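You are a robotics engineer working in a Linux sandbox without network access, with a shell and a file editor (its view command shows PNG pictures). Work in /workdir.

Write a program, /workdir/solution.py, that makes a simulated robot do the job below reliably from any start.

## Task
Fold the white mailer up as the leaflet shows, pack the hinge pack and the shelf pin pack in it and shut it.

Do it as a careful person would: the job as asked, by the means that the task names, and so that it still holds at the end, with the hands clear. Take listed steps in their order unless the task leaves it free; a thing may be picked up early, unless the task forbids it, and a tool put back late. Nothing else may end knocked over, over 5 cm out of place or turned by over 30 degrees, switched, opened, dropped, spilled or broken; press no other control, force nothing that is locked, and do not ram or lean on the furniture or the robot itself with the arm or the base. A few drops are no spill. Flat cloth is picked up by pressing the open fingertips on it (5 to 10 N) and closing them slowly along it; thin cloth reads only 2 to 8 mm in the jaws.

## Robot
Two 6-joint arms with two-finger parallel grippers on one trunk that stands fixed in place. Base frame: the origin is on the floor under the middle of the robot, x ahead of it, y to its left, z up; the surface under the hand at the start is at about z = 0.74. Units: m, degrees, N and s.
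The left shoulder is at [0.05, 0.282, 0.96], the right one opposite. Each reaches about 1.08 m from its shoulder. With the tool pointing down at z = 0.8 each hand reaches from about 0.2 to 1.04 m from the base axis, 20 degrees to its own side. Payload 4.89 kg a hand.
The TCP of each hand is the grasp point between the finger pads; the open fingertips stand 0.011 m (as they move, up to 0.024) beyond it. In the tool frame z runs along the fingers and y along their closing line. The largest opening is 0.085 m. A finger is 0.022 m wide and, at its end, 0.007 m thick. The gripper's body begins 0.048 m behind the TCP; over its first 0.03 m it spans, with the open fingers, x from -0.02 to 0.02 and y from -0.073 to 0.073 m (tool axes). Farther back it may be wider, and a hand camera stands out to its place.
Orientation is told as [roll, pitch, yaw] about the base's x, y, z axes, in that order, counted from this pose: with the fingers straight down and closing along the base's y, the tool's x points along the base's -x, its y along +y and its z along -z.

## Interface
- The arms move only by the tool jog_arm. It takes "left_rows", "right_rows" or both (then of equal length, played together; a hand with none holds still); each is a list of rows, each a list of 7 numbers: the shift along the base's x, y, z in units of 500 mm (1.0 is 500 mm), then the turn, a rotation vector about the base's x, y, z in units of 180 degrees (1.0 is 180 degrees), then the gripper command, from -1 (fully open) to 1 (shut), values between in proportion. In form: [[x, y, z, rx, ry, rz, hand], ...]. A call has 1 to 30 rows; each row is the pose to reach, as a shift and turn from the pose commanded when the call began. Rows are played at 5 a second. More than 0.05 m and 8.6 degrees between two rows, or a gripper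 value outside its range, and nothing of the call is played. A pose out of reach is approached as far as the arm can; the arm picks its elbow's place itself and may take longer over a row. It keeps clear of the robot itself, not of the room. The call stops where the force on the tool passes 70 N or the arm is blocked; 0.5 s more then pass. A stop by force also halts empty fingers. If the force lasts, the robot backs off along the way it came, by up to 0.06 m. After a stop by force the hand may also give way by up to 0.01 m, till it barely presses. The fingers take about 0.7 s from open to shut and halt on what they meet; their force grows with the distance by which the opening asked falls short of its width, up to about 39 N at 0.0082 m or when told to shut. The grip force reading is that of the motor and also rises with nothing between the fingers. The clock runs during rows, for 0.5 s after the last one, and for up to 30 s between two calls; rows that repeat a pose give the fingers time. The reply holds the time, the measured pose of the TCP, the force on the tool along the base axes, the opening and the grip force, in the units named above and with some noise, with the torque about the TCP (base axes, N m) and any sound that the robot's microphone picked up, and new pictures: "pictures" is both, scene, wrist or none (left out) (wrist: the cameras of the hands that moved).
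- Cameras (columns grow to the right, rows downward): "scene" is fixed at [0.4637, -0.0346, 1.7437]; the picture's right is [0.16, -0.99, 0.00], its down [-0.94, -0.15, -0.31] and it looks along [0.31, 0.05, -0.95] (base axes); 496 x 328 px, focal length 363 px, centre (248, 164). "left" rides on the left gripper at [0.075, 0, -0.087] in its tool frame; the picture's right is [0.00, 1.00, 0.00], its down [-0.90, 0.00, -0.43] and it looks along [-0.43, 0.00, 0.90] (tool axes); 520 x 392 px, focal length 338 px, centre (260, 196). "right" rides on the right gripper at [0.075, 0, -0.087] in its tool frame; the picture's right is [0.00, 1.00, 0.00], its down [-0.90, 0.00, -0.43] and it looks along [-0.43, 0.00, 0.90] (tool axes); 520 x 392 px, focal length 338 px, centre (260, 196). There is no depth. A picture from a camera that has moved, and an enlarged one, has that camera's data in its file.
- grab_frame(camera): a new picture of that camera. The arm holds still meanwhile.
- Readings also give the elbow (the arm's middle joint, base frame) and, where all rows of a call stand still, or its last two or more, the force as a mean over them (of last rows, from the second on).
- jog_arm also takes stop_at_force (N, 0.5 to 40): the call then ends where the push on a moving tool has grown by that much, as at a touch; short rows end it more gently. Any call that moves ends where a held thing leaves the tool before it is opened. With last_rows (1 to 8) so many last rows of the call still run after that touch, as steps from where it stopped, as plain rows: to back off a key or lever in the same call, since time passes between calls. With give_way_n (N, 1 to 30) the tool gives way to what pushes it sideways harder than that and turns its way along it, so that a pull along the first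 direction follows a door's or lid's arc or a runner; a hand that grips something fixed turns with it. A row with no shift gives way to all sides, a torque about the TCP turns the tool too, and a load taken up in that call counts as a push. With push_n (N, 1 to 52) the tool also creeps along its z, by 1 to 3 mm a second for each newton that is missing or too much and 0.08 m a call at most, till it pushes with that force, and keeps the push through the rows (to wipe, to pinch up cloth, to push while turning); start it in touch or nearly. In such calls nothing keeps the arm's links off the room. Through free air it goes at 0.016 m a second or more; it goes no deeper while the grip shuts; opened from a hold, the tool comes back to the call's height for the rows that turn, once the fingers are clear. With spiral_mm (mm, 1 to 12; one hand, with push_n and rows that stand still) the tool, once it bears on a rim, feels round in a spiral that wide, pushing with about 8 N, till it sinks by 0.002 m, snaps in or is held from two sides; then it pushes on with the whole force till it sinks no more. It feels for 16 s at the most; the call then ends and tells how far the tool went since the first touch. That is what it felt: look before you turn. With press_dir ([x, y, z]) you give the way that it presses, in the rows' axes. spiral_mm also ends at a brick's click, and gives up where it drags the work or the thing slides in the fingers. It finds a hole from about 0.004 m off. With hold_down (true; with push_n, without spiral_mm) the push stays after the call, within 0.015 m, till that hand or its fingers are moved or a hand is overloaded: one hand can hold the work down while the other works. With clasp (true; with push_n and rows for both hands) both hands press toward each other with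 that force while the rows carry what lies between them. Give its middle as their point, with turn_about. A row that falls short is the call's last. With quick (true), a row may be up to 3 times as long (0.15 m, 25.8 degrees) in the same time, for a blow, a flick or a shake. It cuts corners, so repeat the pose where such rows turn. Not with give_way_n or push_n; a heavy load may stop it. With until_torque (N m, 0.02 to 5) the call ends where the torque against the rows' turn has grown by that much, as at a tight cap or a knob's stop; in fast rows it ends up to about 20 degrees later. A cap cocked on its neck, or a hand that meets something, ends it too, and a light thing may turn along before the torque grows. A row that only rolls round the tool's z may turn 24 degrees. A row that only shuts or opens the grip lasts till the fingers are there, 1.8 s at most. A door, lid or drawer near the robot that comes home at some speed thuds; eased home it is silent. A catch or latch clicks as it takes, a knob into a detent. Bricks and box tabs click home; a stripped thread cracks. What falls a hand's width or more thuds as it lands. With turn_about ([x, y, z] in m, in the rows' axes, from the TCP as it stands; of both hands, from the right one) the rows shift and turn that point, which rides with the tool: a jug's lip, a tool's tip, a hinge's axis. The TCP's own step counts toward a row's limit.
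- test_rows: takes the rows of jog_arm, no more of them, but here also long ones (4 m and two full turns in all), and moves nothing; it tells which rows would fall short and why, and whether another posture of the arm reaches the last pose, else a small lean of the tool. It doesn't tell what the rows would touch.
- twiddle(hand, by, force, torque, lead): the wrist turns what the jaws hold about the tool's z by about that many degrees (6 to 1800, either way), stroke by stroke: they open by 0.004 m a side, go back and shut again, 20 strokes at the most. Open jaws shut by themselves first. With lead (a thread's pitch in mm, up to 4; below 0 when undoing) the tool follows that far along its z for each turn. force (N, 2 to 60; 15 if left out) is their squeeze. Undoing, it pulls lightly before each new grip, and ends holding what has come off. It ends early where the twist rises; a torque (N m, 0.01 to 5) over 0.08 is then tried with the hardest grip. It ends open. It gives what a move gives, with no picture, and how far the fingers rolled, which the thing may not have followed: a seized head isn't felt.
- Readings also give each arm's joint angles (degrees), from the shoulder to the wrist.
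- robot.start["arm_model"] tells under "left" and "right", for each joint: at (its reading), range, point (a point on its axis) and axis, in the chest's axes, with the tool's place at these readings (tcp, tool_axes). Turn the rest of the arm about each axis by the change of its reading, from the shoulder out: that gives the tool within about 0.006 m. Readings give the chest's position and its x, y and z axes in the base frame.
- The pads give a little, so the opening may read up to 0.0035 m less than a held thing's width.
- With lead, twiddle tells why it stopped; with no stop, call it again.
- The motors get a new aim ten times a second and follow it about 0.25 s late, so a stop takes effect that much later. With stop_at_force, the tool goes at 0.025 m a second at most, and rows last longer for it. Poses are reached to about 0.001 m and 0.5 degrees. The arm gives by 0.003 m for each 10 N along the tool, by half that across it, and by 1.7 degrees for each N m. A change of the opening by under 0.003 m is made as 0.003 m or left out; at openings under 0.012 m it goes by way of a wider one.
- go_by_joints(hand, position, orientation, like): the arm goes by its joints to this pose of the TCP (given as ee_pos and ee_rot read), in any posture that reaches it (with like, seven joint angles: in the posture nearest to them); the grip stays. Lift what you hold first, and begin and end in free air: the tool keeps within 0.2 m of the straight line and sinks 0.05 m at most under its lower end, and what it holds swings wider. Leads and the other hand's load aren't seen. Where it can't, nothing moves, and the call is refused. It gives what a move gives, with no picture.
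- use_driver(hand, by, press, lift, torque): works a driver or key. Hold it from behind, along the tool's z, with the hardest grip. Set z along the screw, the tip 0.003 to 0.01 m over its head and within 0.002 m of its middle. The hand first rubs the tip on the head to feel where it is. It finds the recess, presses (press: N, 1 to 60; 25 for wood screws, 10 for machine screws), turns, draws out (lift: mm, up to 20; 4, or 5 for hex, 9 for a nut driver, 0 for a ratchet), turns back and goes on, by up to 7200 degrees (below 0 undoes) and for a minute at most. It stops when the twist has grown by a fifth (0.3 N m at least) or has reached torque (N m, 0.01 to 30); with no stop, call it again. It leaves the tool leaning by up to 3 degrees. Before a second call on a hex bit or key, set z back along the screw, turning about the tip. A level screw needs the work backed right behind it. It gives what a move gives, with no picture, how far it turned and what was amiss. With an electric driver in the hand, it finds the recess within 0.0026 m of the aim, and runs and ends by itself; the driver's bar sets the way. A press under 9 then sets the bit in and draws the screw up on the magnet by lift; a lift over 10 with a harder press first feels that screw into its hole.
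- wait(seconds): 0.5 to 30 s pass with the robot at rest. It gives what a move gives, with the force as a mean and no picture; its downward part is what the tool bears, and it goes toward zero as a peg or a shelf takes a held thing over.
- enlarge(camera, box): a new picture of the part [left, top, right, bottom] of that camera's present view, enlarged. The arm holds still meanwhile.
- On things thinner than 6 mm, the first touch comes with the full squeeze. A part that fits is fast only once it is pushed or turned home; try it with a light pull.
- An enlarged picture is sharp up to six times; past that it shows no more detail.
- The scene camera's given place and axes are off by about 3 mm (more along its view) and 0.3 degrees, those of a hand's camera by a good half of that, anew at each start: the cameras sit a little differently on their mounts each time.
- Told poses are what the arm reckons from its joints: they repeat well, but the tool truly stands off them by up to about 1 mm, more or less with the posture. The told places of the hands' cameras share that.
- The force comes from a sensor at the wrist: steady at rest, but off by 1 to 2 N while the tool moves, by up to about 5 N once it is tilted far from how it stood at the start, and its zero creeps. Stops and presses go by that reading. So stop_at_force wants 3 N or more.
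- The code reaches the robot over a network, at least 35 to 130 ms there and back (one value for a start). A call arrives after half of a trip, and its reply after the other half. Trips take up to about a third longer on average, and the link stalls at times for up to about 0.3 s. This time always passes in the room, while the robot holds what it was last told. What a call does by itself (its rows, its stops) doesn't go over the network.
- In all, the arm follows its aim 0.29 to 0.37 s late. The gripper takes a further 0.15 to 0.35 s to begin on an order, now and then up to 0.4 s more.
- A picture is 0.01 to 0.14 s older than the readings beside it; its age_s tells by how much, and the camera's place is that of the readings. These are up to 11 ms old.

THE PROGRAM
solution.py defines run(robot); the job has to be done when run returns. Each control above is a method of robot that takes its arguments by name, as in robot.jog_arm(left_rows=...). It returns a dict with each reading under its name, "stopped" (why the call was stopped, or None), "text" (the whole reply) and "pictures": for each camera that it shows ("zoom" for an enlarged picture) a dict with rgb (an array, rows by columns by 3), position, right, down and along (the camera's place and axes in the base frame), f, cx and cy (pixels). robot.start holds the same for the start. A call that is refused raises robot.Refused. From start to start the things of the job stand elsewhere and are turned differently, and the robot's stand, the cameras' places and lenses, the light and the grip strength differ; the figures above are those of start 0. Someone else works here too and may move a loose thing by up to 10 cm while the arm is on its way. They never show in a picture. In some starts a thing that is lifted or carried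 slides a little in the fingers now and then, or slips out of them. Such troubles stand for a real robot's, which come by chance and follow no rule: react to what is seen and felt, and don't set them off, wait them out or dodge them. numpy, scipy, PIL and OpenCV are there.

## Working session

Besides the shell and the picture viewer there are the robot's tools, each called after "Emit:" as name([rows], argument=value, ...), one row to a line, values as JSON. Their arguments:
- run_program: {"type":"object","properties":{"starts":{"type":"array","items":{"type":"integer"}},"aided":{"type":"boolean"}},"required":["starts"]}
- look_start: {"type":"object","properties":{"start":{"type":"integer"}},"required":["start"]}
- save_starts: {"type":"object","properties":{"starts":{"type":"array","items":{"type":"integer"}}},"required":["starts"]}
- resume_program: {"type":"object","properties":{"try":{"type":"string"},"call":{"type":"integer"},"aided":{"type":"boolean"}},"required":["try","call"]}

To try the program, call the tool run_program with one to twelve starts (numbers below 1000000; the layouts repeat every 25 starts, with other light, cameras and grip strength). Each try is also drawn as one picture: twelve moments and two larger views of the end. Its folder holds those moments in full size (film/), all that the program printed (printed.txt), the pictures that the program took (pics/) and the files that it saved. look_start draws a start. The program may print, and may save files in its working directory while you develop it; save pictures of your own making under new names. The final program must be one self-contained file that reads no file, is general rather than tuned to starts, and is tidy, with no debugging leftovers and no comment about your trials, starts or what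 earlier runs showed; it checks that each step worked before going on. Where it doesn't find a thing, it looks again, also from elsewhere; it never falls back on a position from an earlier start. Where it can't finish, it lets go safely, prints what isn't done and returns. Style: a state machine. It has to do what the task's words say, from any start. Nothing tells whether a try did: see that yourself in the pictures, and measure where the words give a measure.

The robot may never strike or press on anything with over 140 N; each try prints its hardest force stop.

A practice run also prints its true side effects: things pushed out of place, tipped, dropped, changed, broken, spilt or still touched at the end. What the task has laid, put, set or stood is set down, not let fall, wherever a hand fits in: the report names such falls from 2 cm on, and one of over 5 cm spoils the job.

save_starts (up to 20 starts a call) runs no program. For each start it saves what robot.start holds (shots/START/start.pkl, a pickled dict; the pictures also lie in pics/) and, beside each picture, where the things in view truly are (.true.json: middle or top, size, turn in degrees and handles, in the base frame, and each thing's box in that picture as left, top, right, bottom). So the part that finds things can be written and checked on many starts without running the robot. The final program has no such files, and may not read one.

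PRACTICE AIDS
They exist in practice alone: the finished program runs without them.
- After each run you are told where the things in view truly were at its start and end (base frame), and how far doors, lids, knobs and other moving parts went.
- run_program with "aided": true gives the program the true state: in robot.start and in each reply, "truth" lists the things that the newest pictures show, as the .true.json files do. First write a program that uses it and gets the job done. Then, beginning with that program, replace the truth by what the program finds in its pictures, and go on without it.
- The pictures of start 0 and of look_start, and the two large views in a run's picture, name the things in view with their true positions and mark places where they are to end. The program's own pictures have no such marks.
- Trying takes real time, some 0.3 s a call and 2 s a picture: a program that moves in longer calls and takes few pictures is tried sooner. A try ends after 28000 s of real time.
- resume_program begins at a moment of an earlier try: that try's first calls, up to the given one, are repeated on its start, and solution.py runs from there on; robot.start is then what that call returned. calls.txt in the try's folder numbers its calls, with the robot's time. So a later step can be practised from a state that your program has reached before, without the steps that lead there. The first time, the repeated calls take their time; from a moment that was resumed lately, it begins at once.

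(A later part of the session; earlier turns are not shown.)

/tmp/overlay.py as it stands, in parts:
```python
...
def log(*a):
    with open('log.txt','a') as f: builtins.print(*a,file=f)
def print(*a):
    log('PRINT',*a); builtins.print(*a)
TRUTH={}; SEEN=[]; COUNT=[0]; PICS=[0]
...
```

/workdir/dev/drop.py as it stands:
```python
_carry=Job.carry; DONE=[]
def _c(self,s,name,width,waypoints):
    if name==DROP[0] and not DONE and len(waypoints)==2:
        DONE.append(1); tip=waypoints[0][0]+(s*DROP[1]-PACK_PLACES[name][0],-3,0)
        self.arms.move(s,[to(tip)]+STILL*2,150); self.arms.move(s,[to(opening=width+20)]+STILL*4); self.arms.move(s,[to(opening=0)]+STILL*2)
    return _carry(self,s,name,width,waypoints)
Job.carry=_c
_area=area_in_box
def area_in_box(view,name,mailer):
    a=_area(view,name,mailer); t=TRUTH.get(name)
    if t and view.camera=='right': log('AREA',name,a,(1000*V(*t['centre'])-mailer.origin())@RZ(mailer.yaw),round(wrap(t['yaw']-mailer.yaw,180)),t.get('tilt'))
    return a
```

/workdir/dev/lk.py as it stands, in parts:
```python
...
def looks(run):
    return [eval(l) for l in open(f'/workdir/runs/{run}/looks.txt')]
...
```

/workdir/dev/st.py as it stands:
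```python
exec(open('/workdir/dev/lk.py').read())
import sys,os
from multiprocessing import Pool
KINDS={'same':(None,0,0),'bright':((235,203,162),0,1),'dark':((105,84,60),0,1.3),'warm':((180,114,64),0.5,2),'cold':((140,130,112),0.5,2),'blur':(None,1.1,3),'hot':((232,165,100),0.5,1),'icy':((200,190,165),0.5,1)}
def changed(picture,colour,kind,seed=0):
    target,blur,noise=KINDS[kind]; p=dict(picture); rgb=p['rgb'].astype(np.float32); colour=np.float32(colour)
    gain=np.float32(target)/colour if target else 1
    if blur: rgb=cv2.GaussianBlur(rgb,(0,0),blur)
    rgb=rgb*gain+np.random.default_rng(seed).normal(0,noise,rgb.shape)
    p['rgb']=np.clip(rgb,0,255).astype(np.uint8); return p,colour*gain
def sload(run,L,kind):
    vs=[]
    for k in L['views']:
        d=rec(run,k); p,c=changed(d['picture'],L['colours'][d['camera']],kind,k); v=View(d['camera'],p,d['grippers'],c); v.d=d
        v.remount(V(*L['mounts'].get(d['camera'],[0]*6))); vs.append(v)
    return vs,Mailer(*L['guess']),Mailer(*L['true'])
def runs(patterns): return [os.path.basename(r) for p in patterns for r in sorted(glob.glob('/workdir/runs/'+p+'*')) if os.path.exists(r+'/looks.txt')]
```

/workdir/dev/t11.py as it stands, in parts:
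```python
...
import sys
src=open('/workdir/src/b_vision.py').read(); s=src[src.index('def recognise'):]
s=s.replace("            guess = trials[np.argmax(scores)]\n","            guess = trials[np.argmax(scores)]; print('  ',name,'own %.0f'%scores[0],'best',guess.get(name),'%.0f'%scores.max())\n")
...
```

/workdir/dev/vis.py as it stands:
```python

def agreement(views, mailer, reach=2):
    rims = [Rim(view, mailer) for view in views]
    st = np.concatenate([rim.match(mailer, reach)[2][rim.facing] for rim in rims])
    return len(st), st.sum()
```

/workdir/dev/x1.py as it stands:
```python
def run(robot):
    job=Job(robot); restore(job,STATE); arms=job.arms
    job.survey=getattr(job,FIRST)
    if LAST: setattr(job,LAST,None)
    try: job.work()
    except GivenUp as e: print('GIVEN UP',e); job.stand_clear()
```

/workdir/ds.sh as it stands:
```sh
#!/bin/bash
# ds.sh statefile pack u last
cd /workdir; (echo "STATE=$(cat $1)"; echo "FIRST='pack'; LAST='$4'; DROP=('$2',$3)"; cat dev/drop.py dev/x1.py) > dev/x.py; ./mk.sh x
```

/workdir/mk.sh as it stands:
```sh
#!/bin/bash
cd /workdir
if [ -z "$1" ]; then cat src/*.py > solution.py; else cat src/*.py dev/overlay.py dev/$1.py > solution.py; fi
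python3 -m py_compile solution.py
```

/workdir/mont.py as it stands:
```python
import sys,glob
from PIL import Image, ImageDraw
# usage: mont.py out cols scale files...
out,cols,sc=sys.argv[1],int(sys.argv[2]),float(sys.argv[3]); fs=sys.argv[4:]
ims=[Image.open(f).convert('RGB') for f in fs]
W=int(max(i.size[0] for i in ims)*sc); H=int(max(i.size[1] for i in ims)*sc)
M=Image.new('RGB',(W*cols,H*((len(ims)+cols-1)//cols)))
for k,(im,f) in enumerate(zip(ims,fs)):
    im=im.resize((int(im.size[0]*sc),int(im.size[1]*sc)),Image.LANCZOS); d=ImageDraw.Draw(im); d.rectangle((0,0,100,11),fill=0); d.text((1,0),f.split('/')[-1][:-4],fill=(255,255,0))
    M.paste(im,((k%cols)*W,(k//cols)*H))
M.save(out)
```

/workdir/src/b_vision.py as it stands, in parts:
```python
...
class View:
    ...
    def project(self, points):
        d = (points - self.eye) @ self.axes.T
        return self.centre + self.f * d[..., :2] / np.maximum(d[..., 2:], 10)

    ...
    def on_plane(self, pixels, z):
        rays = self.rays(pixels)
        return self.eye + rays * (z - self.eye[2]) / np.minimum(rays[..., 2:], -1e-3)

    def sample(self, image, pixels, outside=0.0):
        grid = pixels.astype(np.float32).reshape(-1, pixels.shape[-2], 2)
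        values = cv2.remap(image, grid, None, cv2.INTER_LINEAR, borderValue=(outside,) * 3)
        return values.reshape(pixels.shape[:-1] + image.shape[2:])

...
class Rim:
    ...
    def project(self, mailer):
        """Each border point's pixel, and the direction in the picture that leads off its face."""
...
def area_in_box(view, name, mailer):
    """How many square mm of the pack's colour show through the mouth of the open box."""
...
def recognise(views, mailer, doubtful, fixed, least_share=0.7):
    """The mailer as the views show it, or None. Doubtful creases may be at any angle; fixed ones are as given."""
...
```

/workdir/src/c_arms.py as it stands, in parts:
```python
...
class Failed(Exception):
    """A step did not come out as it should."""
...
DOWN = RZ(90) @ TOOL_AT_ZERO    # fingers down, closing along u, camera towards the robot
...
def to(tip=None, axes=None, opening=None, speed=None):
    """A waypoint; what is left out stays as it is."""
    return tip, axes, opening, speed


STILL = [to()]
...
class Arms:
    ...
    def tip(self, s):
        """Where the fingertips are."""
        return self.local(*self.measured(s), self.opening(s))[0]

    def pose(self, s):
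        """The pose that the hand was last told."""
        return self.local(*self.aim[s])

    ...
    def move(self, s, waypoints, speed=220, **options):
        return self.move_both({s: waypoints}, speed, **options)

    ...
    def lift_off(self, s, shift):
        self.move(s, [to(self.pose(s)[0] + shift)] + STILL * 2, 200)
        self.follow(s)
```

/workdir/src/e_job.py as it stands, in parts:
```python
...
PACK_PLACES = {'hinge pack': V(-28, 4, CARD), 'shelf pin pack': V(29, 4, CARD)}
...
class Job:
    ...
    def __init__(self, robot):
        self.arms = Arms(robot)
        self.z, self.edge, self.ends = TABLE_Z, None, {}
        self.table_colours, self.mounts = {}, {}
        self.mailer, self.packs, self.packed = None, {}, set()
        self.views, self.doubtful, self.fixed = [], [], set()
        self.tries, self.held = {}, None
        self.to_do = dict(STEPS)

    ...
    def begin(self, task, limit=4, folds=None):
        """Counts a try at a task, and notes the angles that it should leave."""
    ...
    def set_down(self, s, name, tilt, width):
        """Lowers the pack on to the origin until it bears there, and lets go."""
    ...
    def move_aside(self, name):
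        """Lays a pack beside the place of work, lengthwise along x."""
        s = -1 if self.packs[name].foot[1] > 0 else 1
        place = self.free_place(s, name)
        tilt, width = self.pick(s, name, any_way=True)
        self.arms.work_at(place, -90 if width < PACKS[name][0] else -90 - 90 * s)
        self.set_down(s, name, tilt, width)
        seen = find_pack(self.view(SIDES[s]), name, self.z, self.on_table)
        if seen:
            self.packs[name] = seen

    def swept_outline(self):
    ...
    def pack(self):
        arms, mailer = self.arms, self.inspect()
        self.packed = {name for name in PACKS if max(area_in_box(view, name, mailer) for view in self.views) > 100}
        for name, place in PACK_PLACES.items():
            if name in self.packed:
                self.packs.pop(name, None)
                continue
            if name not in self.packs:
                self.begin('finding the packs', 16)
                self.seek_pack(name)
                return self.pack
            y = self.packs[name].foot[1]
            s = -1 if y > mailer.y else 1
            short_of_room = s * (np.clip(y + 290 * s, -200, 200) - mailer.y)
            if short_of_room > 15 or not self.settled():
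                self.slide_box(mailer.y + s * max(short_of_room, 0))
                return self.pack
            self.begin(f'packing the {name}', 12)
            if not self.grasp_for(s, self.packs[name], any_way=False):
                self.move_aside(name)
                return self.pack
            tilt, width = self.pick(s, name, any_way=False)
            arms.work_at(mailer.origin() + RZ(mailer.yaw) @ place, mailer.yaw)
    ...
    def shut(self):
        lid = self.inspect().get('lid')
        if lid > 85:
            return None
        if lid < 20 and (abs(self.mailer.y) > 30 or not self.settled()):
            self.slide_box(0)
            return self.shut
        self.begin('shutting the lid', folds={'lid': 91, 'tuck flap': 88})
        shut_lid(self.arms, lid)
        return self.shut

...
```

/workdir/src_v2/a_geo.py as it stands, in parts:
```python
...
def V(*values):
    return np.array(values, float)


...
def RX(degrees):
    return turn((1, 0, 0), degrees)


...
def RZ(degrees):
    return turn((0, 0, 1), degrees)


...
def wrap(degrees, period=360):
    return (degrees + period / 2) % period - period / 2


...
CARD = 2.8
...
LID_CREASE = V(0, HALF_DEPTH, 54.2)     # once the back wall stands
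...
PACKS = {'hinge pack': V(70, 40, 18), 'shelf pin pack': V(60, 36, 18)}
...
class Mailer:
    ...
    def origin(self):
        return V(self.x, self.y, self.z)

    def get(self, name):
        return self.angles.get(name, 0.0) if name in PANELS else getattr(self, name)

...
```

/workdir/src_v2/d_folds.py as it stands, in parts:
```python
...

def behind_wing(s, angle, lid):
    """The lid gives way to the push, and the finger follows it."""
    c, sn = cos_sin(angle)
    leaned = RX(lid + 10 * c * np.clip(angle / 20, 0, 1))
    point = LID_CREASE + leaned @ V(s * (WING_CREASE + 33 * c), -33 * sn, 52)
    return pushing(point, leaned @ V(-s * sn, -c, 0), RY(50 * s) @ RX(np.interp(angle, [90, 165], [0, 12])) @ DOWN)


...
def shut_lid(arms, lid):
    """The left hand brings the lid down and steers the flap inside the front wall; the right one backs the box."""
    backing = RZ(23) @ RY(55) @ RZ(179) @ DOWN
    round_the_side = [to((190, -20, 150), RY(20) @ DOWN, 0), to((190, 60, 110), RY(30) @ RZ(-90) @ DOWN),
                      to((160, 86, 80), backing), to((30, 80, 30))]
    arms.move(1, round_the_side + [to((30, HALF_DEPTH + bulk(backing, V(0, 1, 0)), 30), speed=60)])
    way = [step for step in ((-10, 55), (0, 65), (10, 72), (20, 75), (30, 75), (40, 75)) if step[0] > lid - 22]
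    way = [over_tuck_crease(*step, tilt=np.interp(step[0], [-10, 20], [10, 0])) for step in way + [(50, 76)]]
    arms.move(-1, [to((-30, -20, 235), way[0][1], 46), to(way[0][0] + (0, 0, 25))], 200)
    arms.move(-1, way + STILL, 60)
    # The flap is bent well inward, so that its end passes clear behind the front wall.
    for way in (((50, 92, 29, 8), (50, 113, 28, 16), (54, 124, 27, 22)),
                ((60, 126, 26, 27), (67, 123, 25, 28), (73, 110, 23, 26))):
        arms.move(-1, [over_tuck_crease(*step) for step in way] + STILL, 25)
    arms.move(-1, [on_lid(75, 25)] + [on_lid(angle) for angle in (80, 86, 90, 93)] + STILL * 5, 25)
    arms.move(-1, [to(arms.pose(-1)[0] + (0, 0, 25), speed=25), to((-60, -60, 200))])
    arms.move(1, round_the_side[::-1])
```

```bash
cd /workdir && sed -i 's|cat dev/drop.py|cat dev/vis.py dev/drop.py|' ds.sh && ./ds.sh runs/074_start1031/state154.txt 'hinge pack' 68 ''
```

```text
(no output)
```

Emit:
resume_program(try="074_start1031", call=154, aided=true)

```text
start 1031: the program ran to its end; ended at 543 s after 92 calls; force stops 0; side effects: hinge pack was dropped, not set down; hinge pack was let fall 7 cm into its place; picture: runs/076_start1031/film.png
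truly, at the start (base frame, m): white mailer middle [0.799, 0.161, 0.741], turned -156.0 degrees; hinge pack middle [0.676, 0.368, 0.749], turned -108.0 degrees; white mailer inside top [0.801, 0.158, 0.743], turned -156.0 degrees; shelf pin pack middle [0.802, -0.16, 0.749], turned -2.0 degrees; white mailer right lid wing middle [0.764, -0.023, 0.741], turned to 0.0 degrees (shut 90.0, open 0.0); white mailer front wall middle [0.768, 0.233, 0.741], turned to 0.0 degrees (shut 90.0, open 0.0); white mailer right front ear middle [0.661, 0.185, 0.741], turned to -0.0 degrees (shut 90.0, open 0.0); white mailer right back ear middle [0.722, 0.044, 0.741], turned to 0.0 degrees (shut 90.0, open 0.0); white mailer left front ear middle [0.876, 0.278, 0.741], turned to -0.0 degrees (shut 90.0, open 0.0); white mailer right inner wall middle [0.631, 0.088, 0.741], turned to 0.0 degrees (shut 90.0, open 0.0); white mailer right wall top middle [0.657, 0.099, 0.741], turned to -0.0 degrees (shut 90.0, open 0.0); white mailer right outer wall middle [0.685, 0.111, 0.741], turned to -0.0 degrees (shut 90.0, open 0.0); white mailer tuck flap middle [0.89, -0.047, 0.741], turned to -0.0 degrees (shut 90.0, open 0.0); white mailer lid middle [0.861, 0.02, 0.741], turned to -0.0 degrees (shut 90.0, open 0.0); white mailer left outer wall middle [0.914, 0.211, 0.741], turned to -0.0 degrees (shut 90.0, open 0.0); white mailer left wall top middle [0.941, 0.223, 0.741], turned to -0.0 degrees (shut 90.0, open 0.0)
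truly, at the end (base frame, m): white mailer middle [0.637, -0.006, 0.741], turned -96.0 degrees; hinge pack middle [0.639, 0.063, 0.752], turned 174.0 degrees; white mailer right wall top middle [0.628, -0.101, 0.794], turned to 91.1 degrees (shut 90.0, open 0.0); white mailer lid middle [0.639, -0.006, 0.805], turned to 76.8 degrees (shut 90.0, open 0.0); white mailer right lid wing middle [0.626, -0.091, 0.786], turned to 93.7 degrees (shut 90.0, open 0.0); white mailer tuck flap middle [0.59, -0.001, 0.792], turned to 100.1 degrees (shut 90.0, open 0.0); white mailer right inner wall middle [0.629, -0.097, 0.769], turned to 88.1 degrees (shut 90.0, open 0.0); white mailer right outer wall middle [0.628, -0.104, 0.768], turned to 89.5 degrees (shut 90.0, open 0.0); white mailer left wall top middle [0.646, 0.089, 0.794], turned to 92.1 degrees (shut 90.0, open 0.0); white mailer left lid wing middle [0.642, 0.079, 0.786], turned to 97.7 degrees (shut 90.0, open 0.0); white mailer front wall middle [0.586, -0.001, 0.768], turned to 89.7 degrees (shut 90.0, open 0.0); white mailer left front ear middle [0.617, 0.092, 0.767], turned to 89.4 degrees (shut 90.0, open 0.0); white mailer back wall middle [0.688, -0.011, 0.768], turned to 91.3 degrees (shut 90.0, open 0.0); white mailer left inner wall middle [0.646, 0.085, 0.769], turned to 87.1 degrees (shut 90.0, open 0.0); white mailer left outer wall middle [0.647, 0.092, 0.768], turned to 89.5 degrees (shut 90.0, open 0.0)
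truly, parts that move: white mailer right lid wing turns from 90 (shut) to 0 (open) degrees: 0 at the start, 0 to 165.8 on the way, 93.7 at the end; white mailer front wall turns from 90 (shut) to 0 (open) degrees: 0 at the start, 0 to 90.1 on the way, 89.7 at the end; white mailer right front ear turns from 90 (shut) to 0 (open) degrees: -0 at the start, -0 to -0 on the way, -0 at the end; white mailer right back ear turns from 90 (shut) to 0 (open) degrees: 0 at the start, 0 to 0 on the way, 0 at the end; white mailer left front ear turns from 90 (shut) to 0 (open) degrees: -0 at the start, -0 to 89.4 on the way, 89.4 at the end; white mailer right inner wall turns from 90 (shut) to 0 (open) degrees: 0 at the start, 0 to 88.1 on the way, 88.1 at the end; white mailer right wall top turns from 90 (shut) to 0 (open) degrees: -0 at the start, -0 to 91.9 on the way, 91.1 at the end; white mailer right outer wall turns from 90 (shut) to 0 (open) degrees: -0 at the start, -0 to 89.5 on the way, 89.5 at the end
In "pack", the hinge pack is not between the fingers.
```

```bash
cd /workdir && grep -E '^(LOOK|AREA|BEGIN)' runs/076_start1031/log.txt | cut -c1-150; tail -12 runs/076_start1031/log.txt | cut -c1-190; cd runs/076_start1031/pics; python3 /workdir/mont.py /workdir/pics/m.png 3 1 $(ls *_left.png | tail -1) $(ls *_right.png | tail -1) $(ls *_right.png | tail -2 | head -1)
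```

```text
LOOK [1, 2] 0.91/523 err [ 0.   1.5 -0.3] guess [-0.3  0.  -0.1] liw=90/86 
AREA hinge pack 0 [-370.     4.5    9. ] -16 0
AREA shelf pin pack 0 [382.  20.   9.] -89 0
BEGIN packing the hinge pack call 3
LOOK [5, 6] 0.91/523 err [ 0.1  1.4 -0.3] guess [ 0.   1.5 -0.3] liw=90/86 
AREA hinge pack 492 [-68.4  -5.8  12. ] -90 0
AREA shelf pin pack 0 [381.9  20.2   9. ] -89 0
BEGIN packing the shelf pin pack call 22
LOOK [9, 10] 0.90/529 err [ 0.3  1.4 -0.2] guess [ 0.1  1.4 -0.3] liw=90/86 
AREA hinge pack 512 [-68.4  -5.9  12. ] -90 0
AREA shelf pin pack 596 [28.3  2.8 12. ] -90 0
BEGIN folding the right lid wing call 42
LOOK [11, 12] 0.96/553 err [ 0.5 -0.5 -0.1] guess [-1.1  0.4 -0.2] liw=90/86 rlw=97/97 
BEGIN folding the left lid wing call 54
LOOK [13, 14] 0.96/555 err [ 1.3 -0.6  0.4] guess [-0.1  0.5  0.9] liw=90/87 llw=97/97 
BEGIN folding the tuck flap call 66
LOOK [15, 16] 0.95/580 err [ 1.   0.3 -0.5] guess [-0.1  1.4  0.4] liw=90/87 tf=65/61 
BEGIN shutting the lid call 80
LOOK [17, 18] 0.92/487 err [2.4 2.  0.3] guess [17.   1.3  2.5] lid=92/77 tf=84/100 
BEGIN shutting the lid call 80
[81 511s shut_lid:996<shut:1501] r:163.0,83.6,83.0 F 1.0,-2.6,-1.2 w0.0 g27 | bw=91 fw=90 liw=87 llw=97 low=90 lwt=92 lid=-2 riw=88 rlw=94 row=90 rwt=91 tf=61 @0,-1,1 y-93
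[82 513s shut_lid:996<shut:1501] r:29.9,63.2,30.1 F 1.0,-2.4,-1.5 w0.0 g27 | bw=91 fw=90 liw=87 llw=97 low=90 lwt=92 lid=-2 riw=88 rlw=94 row=90 rwt=91 tf=61 @0,-1,1 y-93
[83 517s shut_lid:999<shut:1501] l:0.1,62.2,210.0 F -0.3,0.1,-0.4 w46.1 g0 | bw=91 fw=90 liw=87 llw=97 low=90 lwt=92 lid=-2 riw=88 rlw=94 row=90 rwt=91 tf=61 @0,-1,1 y-93
[84 521s shut_lid:1000<shut:1501] l:0.5,-27.8,103.5 F 0.4,0.1,3.9 w46.7 g1 | bw=92 fw=90 lfe=89 liw=87 llw=97 lwt=92 lid=46 riw=88 rlw=94 row=90 rwt=91 tf=79 @0,-2,1 y-93
[85 523s shut_lid:1004<shut:1501] l:0.2,-20.2,92.0 F -0.3,-2.6,3.9 w29.6 g3 | bw=91 fw=90 lfe=89 liw=87 llw=97 lwt=92 lid=52 riw=88 rlw=94 row=90 rwt=91 tf=119 @0,0,1 y-93
[86 525s shut_lid:1004<shut:1501] l:0.3,-29.2,68.7 F 0.7,0.9,3.0 w36.0 g5 | bw=91 fw=90 lfe=89 liw=87 llw=97 lwt=92 lid=69 riw=88 rlw=94 row=90 rwt=91 tf=107 @0,1,1 y-94
[87 530s shut_lid:1005<shut:1501] l:0.7,-41.6,65.3 F -0.7,10.8,23.8 w44.1 g9 | bw=92 fw=90 lfe=89 liw=87 llw=98 lwt=92 lid=78 riw=88 rlw=94 row=90 rwt=91 tf=100 @2,-9,1 y-95
[88 532s shut_lid:1006<shut:1501] l:-60.0,-60.1,200.2 F 0.2,0.1,0.1 w39.1 g0 | bw=91 fw=90 liw=87 llw=98 low=90 lwt=92 lid=77 riw=88 rlw=94 row=90 rwt=91 tf=100 @2,-17,1 y-96
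[89 538s shut_lid:1007<shut:1501] r:190.7,-19.7,149.7 F 0.3,-1.4,-0.7 w0.0 g28 | fw=90 lfe=89 liw=87 llw=98 low=90 lwt=92 lid=77 riw=88 rlw=94 row=90 rwt=91 tf=100 @2,-17,1 y-96
[90 542s raise_hands:1054<look_at_mailer:1095] l:-94.5,-137.0,288.5 F 0.7,0.7,-0.7 w0.0 g27 r:90.7,-33.9,285.8 F 0.1,-2.1,-0.1 w0.0 g27 | bw=91 fw=90 lfe=89 liw=87 llw=98 lwt=92 lid=77 riw=8
LOOK [17, 18] 0.92/487 err [2.4 2.  0.3] guess [17.   1.3  2.5] lid=92/77 tf=84/100 
```

View /workdir/pics/m.png

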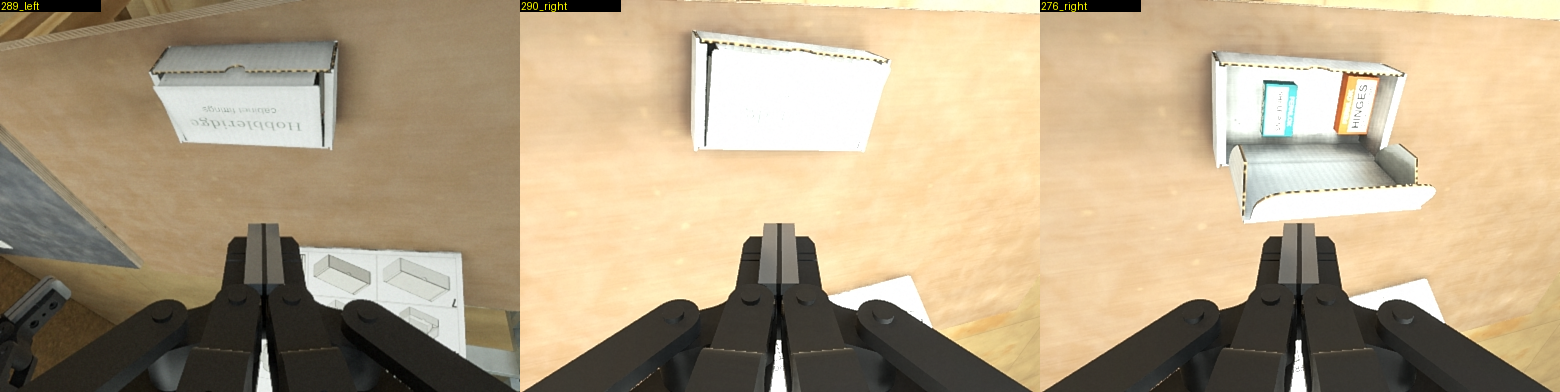

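```bash
cd /workdir && grep -h -B1 -E 'shut_lid:[0-9]+<shut.*l:-(59|60)\.[0-9],-(59|60)\.' runs/06[678]_*/log.txt runs/07[04]_*/log.txt | grep -vE 'l:-(59|60)|^--' | grep -oE 'l:[-0-9.,]+ F [-0-9.,]+' | sed 's/l://; s/ F /,/' | python3 -c "
import sys,numpy as np; A=np.array([[float(x) for x in l.split(',')] for l in sys.stdin]); print(len(A),A.min(0),A.max(0))"
python3 - <<'E'
def sub(p,a,b):
    s=open(p).read(); assert s.count(a)==1,(p,a,s.count(a)); open(p,'w').write(s.replace(a,b))
import re
p='/workdir/src/b_vision.py'; s=open(p).read()
old=re.search(r'def area_in_box.*?\n\n\n',s,re.S).group(0)
new='''def extent_in_box(views, name, mailer):
    """The least and the greatest (u, v) of a pack whose colour shows through the mouth of the open box; else None."""
    mouth = np.stack(np.meshgrid(np.arange(-84, 85, 2), np.arange(-44, 45, 2), [LID_CREASE[2]]), -1).reshape(-1, 3)
    places = []
    for view in views:
        pixels = view.project(mailer.origin() + mouth @ RZ(mailer.yaw).T)
        tone = np.log(view.sample(view.rgb, pixels) + 12)
        red, green, blue = (tone - np.median(tone, 0)).T
        shows = (red - blue > 0.55) & (blue < -0.2) if name == 'hinge pack' else (green - red > 0.22) & (red < -0.1)
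        if shows.sum() > 25:
            places += [view.on_plane(pixels[shows], mailer.z + CARD + PACKS[name][2] / 2) - mailer.origin()]
    return np.percentile(np.vstack(places) @ RZ(mailer.yaw), (1, 99), 0)[:, :2] if places else None


'''
open(p,'w').write(s.replace(old,new))
E
cat > dev/s7.py <<'E'
exec(open('/workdir/dev/st.py').read())
def one(run):
    out=[]
    for L in looks(run):
        if 'left inner wall' in L['fixed'] and not L['guess'][4].get('right lid wing'):
            for kind in sys.argv[1].split(','):
                vs,g,t=sload(run,L,kind); t=recognise(vs,g,L['doubtful'],set(L['fixed'])) if kind=='same' else m; m=t
                for name in PACKS:
                    e=extent_in_box(vs,name,t); c=(1000*V(*vs[1].d['known'][name]['centre'])-t.origin())@RZ(t.yaw); inb=abs(c[0])<90 and abs(c[1])<50
                    if inb!=(e is not None): print('WRONG',kind,run,L['views'],name,c,e)
                    elif inb: out.append((kind,name,run,*c[:2],*(e.mean(0)-c[:2]),*e.ravel()))
    return out
with Pool(2) as p: R=[x for r in p.map(one,runs(sys.argv[2:]),1) for x in r]
for name in PACKS:
    for ks in (['same'],sys.argv[1].split(',')):
        A=np.array([r[3:] for r in R if r[1]==name and r[0] in ks and not r[2].startswith('076')]); print(name,len(A),'\n',A.min(0),'\n',A.max(0))
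print([V(*r[3:]) for r in R if r[2].startswith('076') and r[0]=='same'])
E
python3 dev/s7.py same,bright,warm,cold,blur,hot 066 067 068 070 074 076
```

```text
21 [ -0.8 -48.7  52.   -1.8  -1.8   2.4] [  0.9 -46.8  53.4   0.3   1.2   6.1]
hinge pack 42 
 [-29.   -0.2  -2.9   2.6 -51.3 -34.3 -10.3  43. ] 
 [-25.1   5.    2.4   5.8 -43.9 -29.4  -3.6  47.6]
hinge pack 252 
 [-29.   -0.2  -3.5   1.1 -51.3 -34.3 -12.5  38.6] 
 [-25.1   5.    3.9   6.6 -39.9 -29.3  -3.6  47.7]
shelf pin pack 21 
 [ 28.   -0.5  -3.1   2.    7.9 -29.7  44.   36.2] 
 [ 30.7   4.7   3.6   5.5  13.8 -24.7  52.5  42.6]
shelf pin pack 126 
 [ 28.   -0.5  -3.7   1.8   7.9 -29.7  44.   36.2] 
 [ 30.7   4.7   3.6   5.5  15.2 -24.7  52.5  42.6]
[array([-68.4,  -5.8,  15.3,   4.3, -59.9, -34.3, -46.3,  31.3]), array([-68.4,  -5.9,  15.5,   6.5, -59.7, -34.2, -46.2,  35.4]), array([ 28.3,   2.8,  -1.6,   3.5,   9.2, -27.5,  44.2,  40. ])]
```

```bash
cd /workdir && python3 - <<'E'
def sub(p,a,b):
    s=open(p).read(); assert s.count(a)==1,(p,a,s.count(a)); open(p,'w').write(s.replace(a,b))
e='src/e_job.py'
sub(e,'''        self.packed = {name for name in PACKS if max(area_in_box(view, name, mailer) for view in self.views) > 100}
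        for name, place in PACK_PLACES.items():
            if name in self.packed:
                self.packs.pop(name, None)
                continue
            if name not in self.packs:
''','''        for name, place in PACK_PLACES.items():
            extent = extent_in_box(self.views, name, mailer)
            if extent is not None:
                if name in self.packed and abs(extent[:, 0]).max() < 72:
                    continue
                self.begin(f'shifting the {name} in the box')
                draw_pack(arms, extent.mean(0), place[:2] + (0, 6))
                self.packed.add(name)
                return self.pack
            self.packed.discard(name)
            if name not in self.packs:
''')
sub(e,'''            self.set_down(s, name, tilt, width)
            return self.pack
        return self.flaps
''','''            self.set_down(s, name, tilt, width)
            self.packed.add(name)
            return self.pack
        return self.flaps
''')
sub(e,'''        if lid > 85:
            return None
''','''        if lid > 85 and self.lid_felt_down:
            return None
''')
sub(e,'''        shut_lid(self.arms, lid)
''','''        self.lid_felt_down = shut_lid(self.arms, lid)
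''')
sub(e,"        self.tries, self.held = {}, None\n","        self.tries, self.held, self.lid_felt_down = {}, None, False\n")
d='src/d_folds.py'
sub(d,'''    """The left hand brings the lid down and steers the flap inside the front wall; the right one backs the box."""
''','''    """The left hand brings the lid down and steers the flap inside the front wall; the right one backs the box.

    True if the finger on the lid got down to the height of the walls.
    """
''')
sub(d,'''    arms.move(-1, [to(arms.pose(-1)[0] + (0, 0, 25), speed=25), to((-60, -60, 200))])
    arms.move(1, round_the_side[::-1])
''','''    down = arms.tip(-1)[2] < LID_CREASE[2] + 3
    arms.move(-1, [to(arms.pose(-1)[0] + (0, 0, 25), speed=25), to((-60, -60, 200))])
    arms.move(1, round_the_side[::-1])
    return down
''')
sub(d,'''def behind_wing(s, angle, lid):''','''def draw_pack(arms, lying, place):
    """A fingertip draws a pack that has slipped into the box away from the walls, where the lid's flaps need room."""
    s, axes = 1 if lying[0] > 0 else -1, RX(15) @ DOWN
    u, v = np.clip(lying, (-70, -25), (70, 20))
    arms.move(s, [to((u, v - 25, 170), axes, 0), to((u, v, 85))])
    if not arms.move(s, [to((u, v, 12))], stop_at_force=4):
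        raise Failed('the finger met no pack in the box')
    arms.move(s, STILL * 3 + [to((*place, arms.pose(s)[0][2]))] + STILL, 25, push_n=4, press_dir=[0, 0, -1])
    arms.lift_off(s, (0, -10, 50))


def behind_wing(s, angle, lid):''')
import re
p='dev/drop.py'; s=open(p).read(); s=s[:s.index('_area=')]+'''_ext=extent_in_box
def extent_in_box(views,name,mailer):
    a=_ext(views,name,mailer); t=TRUTH.get(name)
    if t: log('AREA',name,None if a is None else a.ravel(),(1000*V(*t['centre'])-mailer.origin())@RZ(mailer.yaw),round(wrap(t['yaw']-mailer.yaw,180)),t.get('tilt'))
    return a
'''; open(p,'w').write(s)
E
./ds.sh runs/074_start1031/state154.txt 'hinge pack' 68 ''
```

```text
(no output)
```

Emit:
resume_program(try="074_start1031", call=154, aided=true)

```text
start 1031: the program ran to its end; ended at 453 s after 59 calls; force stops 0; side effects: hinge pack was dropped, not set down; hinge pack was let fall 7 cm into its place; picture: runs/077_start1031/film.png
truly, at the start (base frame, m): white mailer middle [0.799, 0.161, 0.741], turned -156.0 degrees; hinge pack middle [0.676, 0.368, 0.749], turned -108.0 degrees; white mailer inside top [0.801, 0.158, 0.743], turned -156.0 degrees; shelf pin pack middle [0.802, -0.16, 0.749], turned -2.0 degrees; white mailer right lid wing middle [0.764, -0.023, 0.741], turned to 0.0 degrees (shut 90.0, open 0.0); white mailer front wall middle [0.768, 0.233, 0.741], turned to 0.0 degrees (shut 90.0, open 0.0); white mailer right front ear middle [0.661, 0.185, 0.741], turned to -0.0 degrees (shut 90.0, open 0.0); white mailer right back ear middle [0.722, 0.044, 0.741], turned to 0.0 degrees (shut 90.0, open 0.0); white mailer left front ear middle [0.876, 0.278, 0.741], turned to -0.0 degrees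 (shut 90.0, open 0.0); white mailer right inner wall middle [0.631, 0.088, 0.741], turned to 0.0 degrees (shut 90.0, open 0.0); white mailer right wall top middle [0.657, 0.099, 0.741], turned to -0.0 degrees (shut 90.0, open 0.0); white mailer right outer wall middle [0.685, 0.111, 0.741], turned to -0.0 degrees (shut 90.0, open 0.0); white mailer tuck flap middle [0.89, -0.047, 0.741], turned to -0.0 degrees (shut 90.0, open 0.0); white mailer lid middle [0.861, 0.02, 0.741], turned to -0.0 degrees (shut 90.0, open 0.0); white mailer left outer wall middle [0.914, 0.211, 0.741], turned to -0.0 degrees (shut 90.0, open 0.0); white mailer left wall top middle [0.941, 0.223, 0.741], turned to -0.0 degrees (shut 90.0, open 0.0)
truly, at the end (base frame, m): white mailer middle [0.7, -0.135, 0.741], turned -78.0 degrees; hinge pack middle [0.682, -0.068, 0.752], turned -168.0 degrees; white mailer inside top [0.704, -0.134, 0.743], turned -78.0 degrees; shelf pin pack middle [0.662, -0.384, 0.749], turned -1.0 degrees; white mailer tuck flap middle [0.751, -0.124, 0.917], turned to -0.9 degrees (shut 90.0, open 0.0); white mailer right wall top middle [0.72, -0.228, 0.794], turned to 91.8 degrees (shut 90.0, open 0.0); white mailer right lid wing middle [0.773, -0.228, 0.845], turned to 0.9 degrees (shut 90.0, open 0.0); white mailer front wall middle [0.65, -0.146, 0.768], turned to 89.8 degrees (shut 90.0, open 0.0); white mailer lid middle [0.751, -0.124, 0.844], turned to 0.5 degrees (shut 90.0, open 0.0); white mailer right inner wall middle [0.719, -0.224, 0.769], turned to 87.4 degrees (shut 90.0, open 0.0); white mailer right outer wall middle [0.721, -0.231, 0.768], turned to 89.5 degrees (shut 90.0, open 0.0)
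truly, parts that move: white mailer right lid wing turns from 90 (shut) to 0 (open) degrees: 0 at the start, 0 to 0.9 on the way, 0.9 at the end; white mailer front wall turns from 90 (shut) to 0 (open) degrees: 0 at the start, 0 to 89.8 on the way, 89.8 at the end; white mailer right front ear turns from 90 (shut) to 0 (open) degrees: -0 at the start, -0 to -0 on the way, -0 at the end; white mailer right back ear turns from 90 (shut) to 0 (open) degrees: 0 at the start, 0 to 0 on the way, 0 at the end; white mailer left front ear turns from 90 (shut) to 0 (open) degrees: -0 at the start, -0 to 89.4 on the way, 89.4 at the end; white mailer right inner wall turns from 90 (shut) to 0 (open) degrees: 0 at the start, 0 to 87.4 on the way, 87.4 at the end; white mailer right wall top turns from 90 (shut) to 0 (open) degrees: -0 at the start, -0 to 91.9 on the way, 91.8 at the end; white mailer right outer wall turns from 90 (shut) to 0 (open) degrees: -0 at the start, -0 to 89.5 on the way, 89.5 at the end
In "pack", the hinge pack is not between the fingers.
GIVEN UP shifting the hinge pack in the box did not succeed in 4 tries
```

```bash
cd /workdir && d=$(ls -d runs/* | sort -V | tail -1); grep -E '^(AREA|BEGIN|PRINT)|draw_pack' $d/log.txt | sed -E 's/\| .*@/@/' | cut -c1-150
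```

```text
AREA hinge pack None [-370.     4.6    9. ] -16 0
BEGIN packing the hinge pack call 3
PRINT In "pack", the hinge pack is not between the fingers.
AREA hinge pack [-77.5 -34.3 -44.1  31.3] [-67.4  -4.6  12. ] -90 0
BEGIN shifting the hinge pack in the box call 22
[23 379s draw_pack:948<pack:1469] l:-60.5,-1.0,85.2 F 0.1,0.4,-0.2 w0.0 g27 @1,0,1 y-92
[24 383s draw_pack:949<pack:1469] l:-60.5,-1.1,23.2 F -0.0,0.3,0.8 w0.0 g27 @1,0,1 y-92 STOP stopped in row 2 (left hand): the force on the tool chang
[25 386s draw_pack:951<pack:1469] l:-28.4,9.7,23.2 F -2.0,0.2,3.6 w0.0 g25 @32,17,1 y-86
[26 387s lift_off:734<draw_pack:952] l:-28.2,-0.7,71.6 F -0.1,0.1,-0.6 w0.0 g27 @32,17,1 y-86
AREA hinge pack [-60.8 -30.7 -47.2  32.6] [-68.9  -4.5  12. ] 90 0
AREA shelf pin pack None [349.1 -33.    9. ] 86 0
BEGIN sliding the box call 29
AREA hinge pack [-87.9 -34.2 -45.6  37.8] [-67.2  -4.3  12. ] -90 0
BEGIN shifting the hinge pack in the box call 37
[38 411s draw_pack:948<pack:1469] l:-67.2,2.0,85.5 F -0.1,0.1,-0.9 w0.0 g27 @1,-1,1 y-87
[39 415s draw_pack:949<pack:1469] l:-67.3,2.3,23.2 F 0.1,0.5,0.6 w0.0 g24 @1,-1,1 y-87 STOP stopped in row 2 (left hand): the force on the tool change
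[40 418s draw_pack:951<pack:1469] l:-27.7,9.9,23.2 F -2.6,-0.6,4.8 w0.0 g24 @40,11,1 y-84
[41 420s lift_off:734<draw_pack:952] l:-27.6,-0.4,71.7 F -0.3,0.3,-0.3 w0.0 g27 @40,11,1 y-84
AREA hinge pack [-80.7 -32.2 -47.   33.4] [-68.9  -4.7  12. ] -90 0
BEGIN shifting the hinge pack in the box call 44
[45 425s draw_pack:948<pack:1469] l:-64.1,1.2,84.8 F 0.2,0.6,-0.4 w0.0 g27 @-0,-0,1 y-84
[46 429s draw_pack:949<pack:1469] l:-64.2,1.2,23.2 F 0.5,0.1,1.2 w0.0 g24 @-0,-0,1 y-84 STOP stopped in row 2 (left hand): the force on the tool chang
[47 432s draw_pack:951<pack:1469] l:-28.0,10.0,23.2 F -2.5,-0.0,4.3 w0.0 g24 @34,10,1 y-82
[48 434s lift_off:734<draw_pack:952] l:-27.8,-0.2,70.8 F -0.1,0.4,-0.5 w0.0 g28 @34,10,1 y-82
AREA hinge pack [-80.9 -32.4 -47.9  33.2] [-68.5  -4.9  12. ] -90 0
BEGIN shifting the hinge pack in the box call 51
[52 439s draw_pack:948<pack:1469] l:-63.9,0.0,85.1 F -0.1,0.0,0.1 w0.0 g28 @-0,-1,1 y-82
[53 442s draw_pack:949<pack:1469] l:-63.8,0.4,23.2 F -0.3,0.2,1.4 w0.0 g27 @-0,-1,1 y-82 STOP stopped in row 2 (left hand): the force on the tool chan
[54 446s draw_pack:951<pack:1469] l:-29.0,9.7,23.3 F -2.5,-1.1,4.0 w0.0 g24 @33,13,1 y-78
[55 447s lift_off:734<draw_pack:952] l:-28.5,-0.5,71.0 F 0.3,0.3,-0.4 w0.0 g27 @33,13,1 y-78
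AREA hinge pack [-89.2 -31.5 -47.3  38.1] [-69.6  -4.9  12. ] 90 0
BEGIN shifting the hinge pack in the box call 58
PRINT GIVEN UP shifting the hinge pack in the box did not succeed in 4 tries
```

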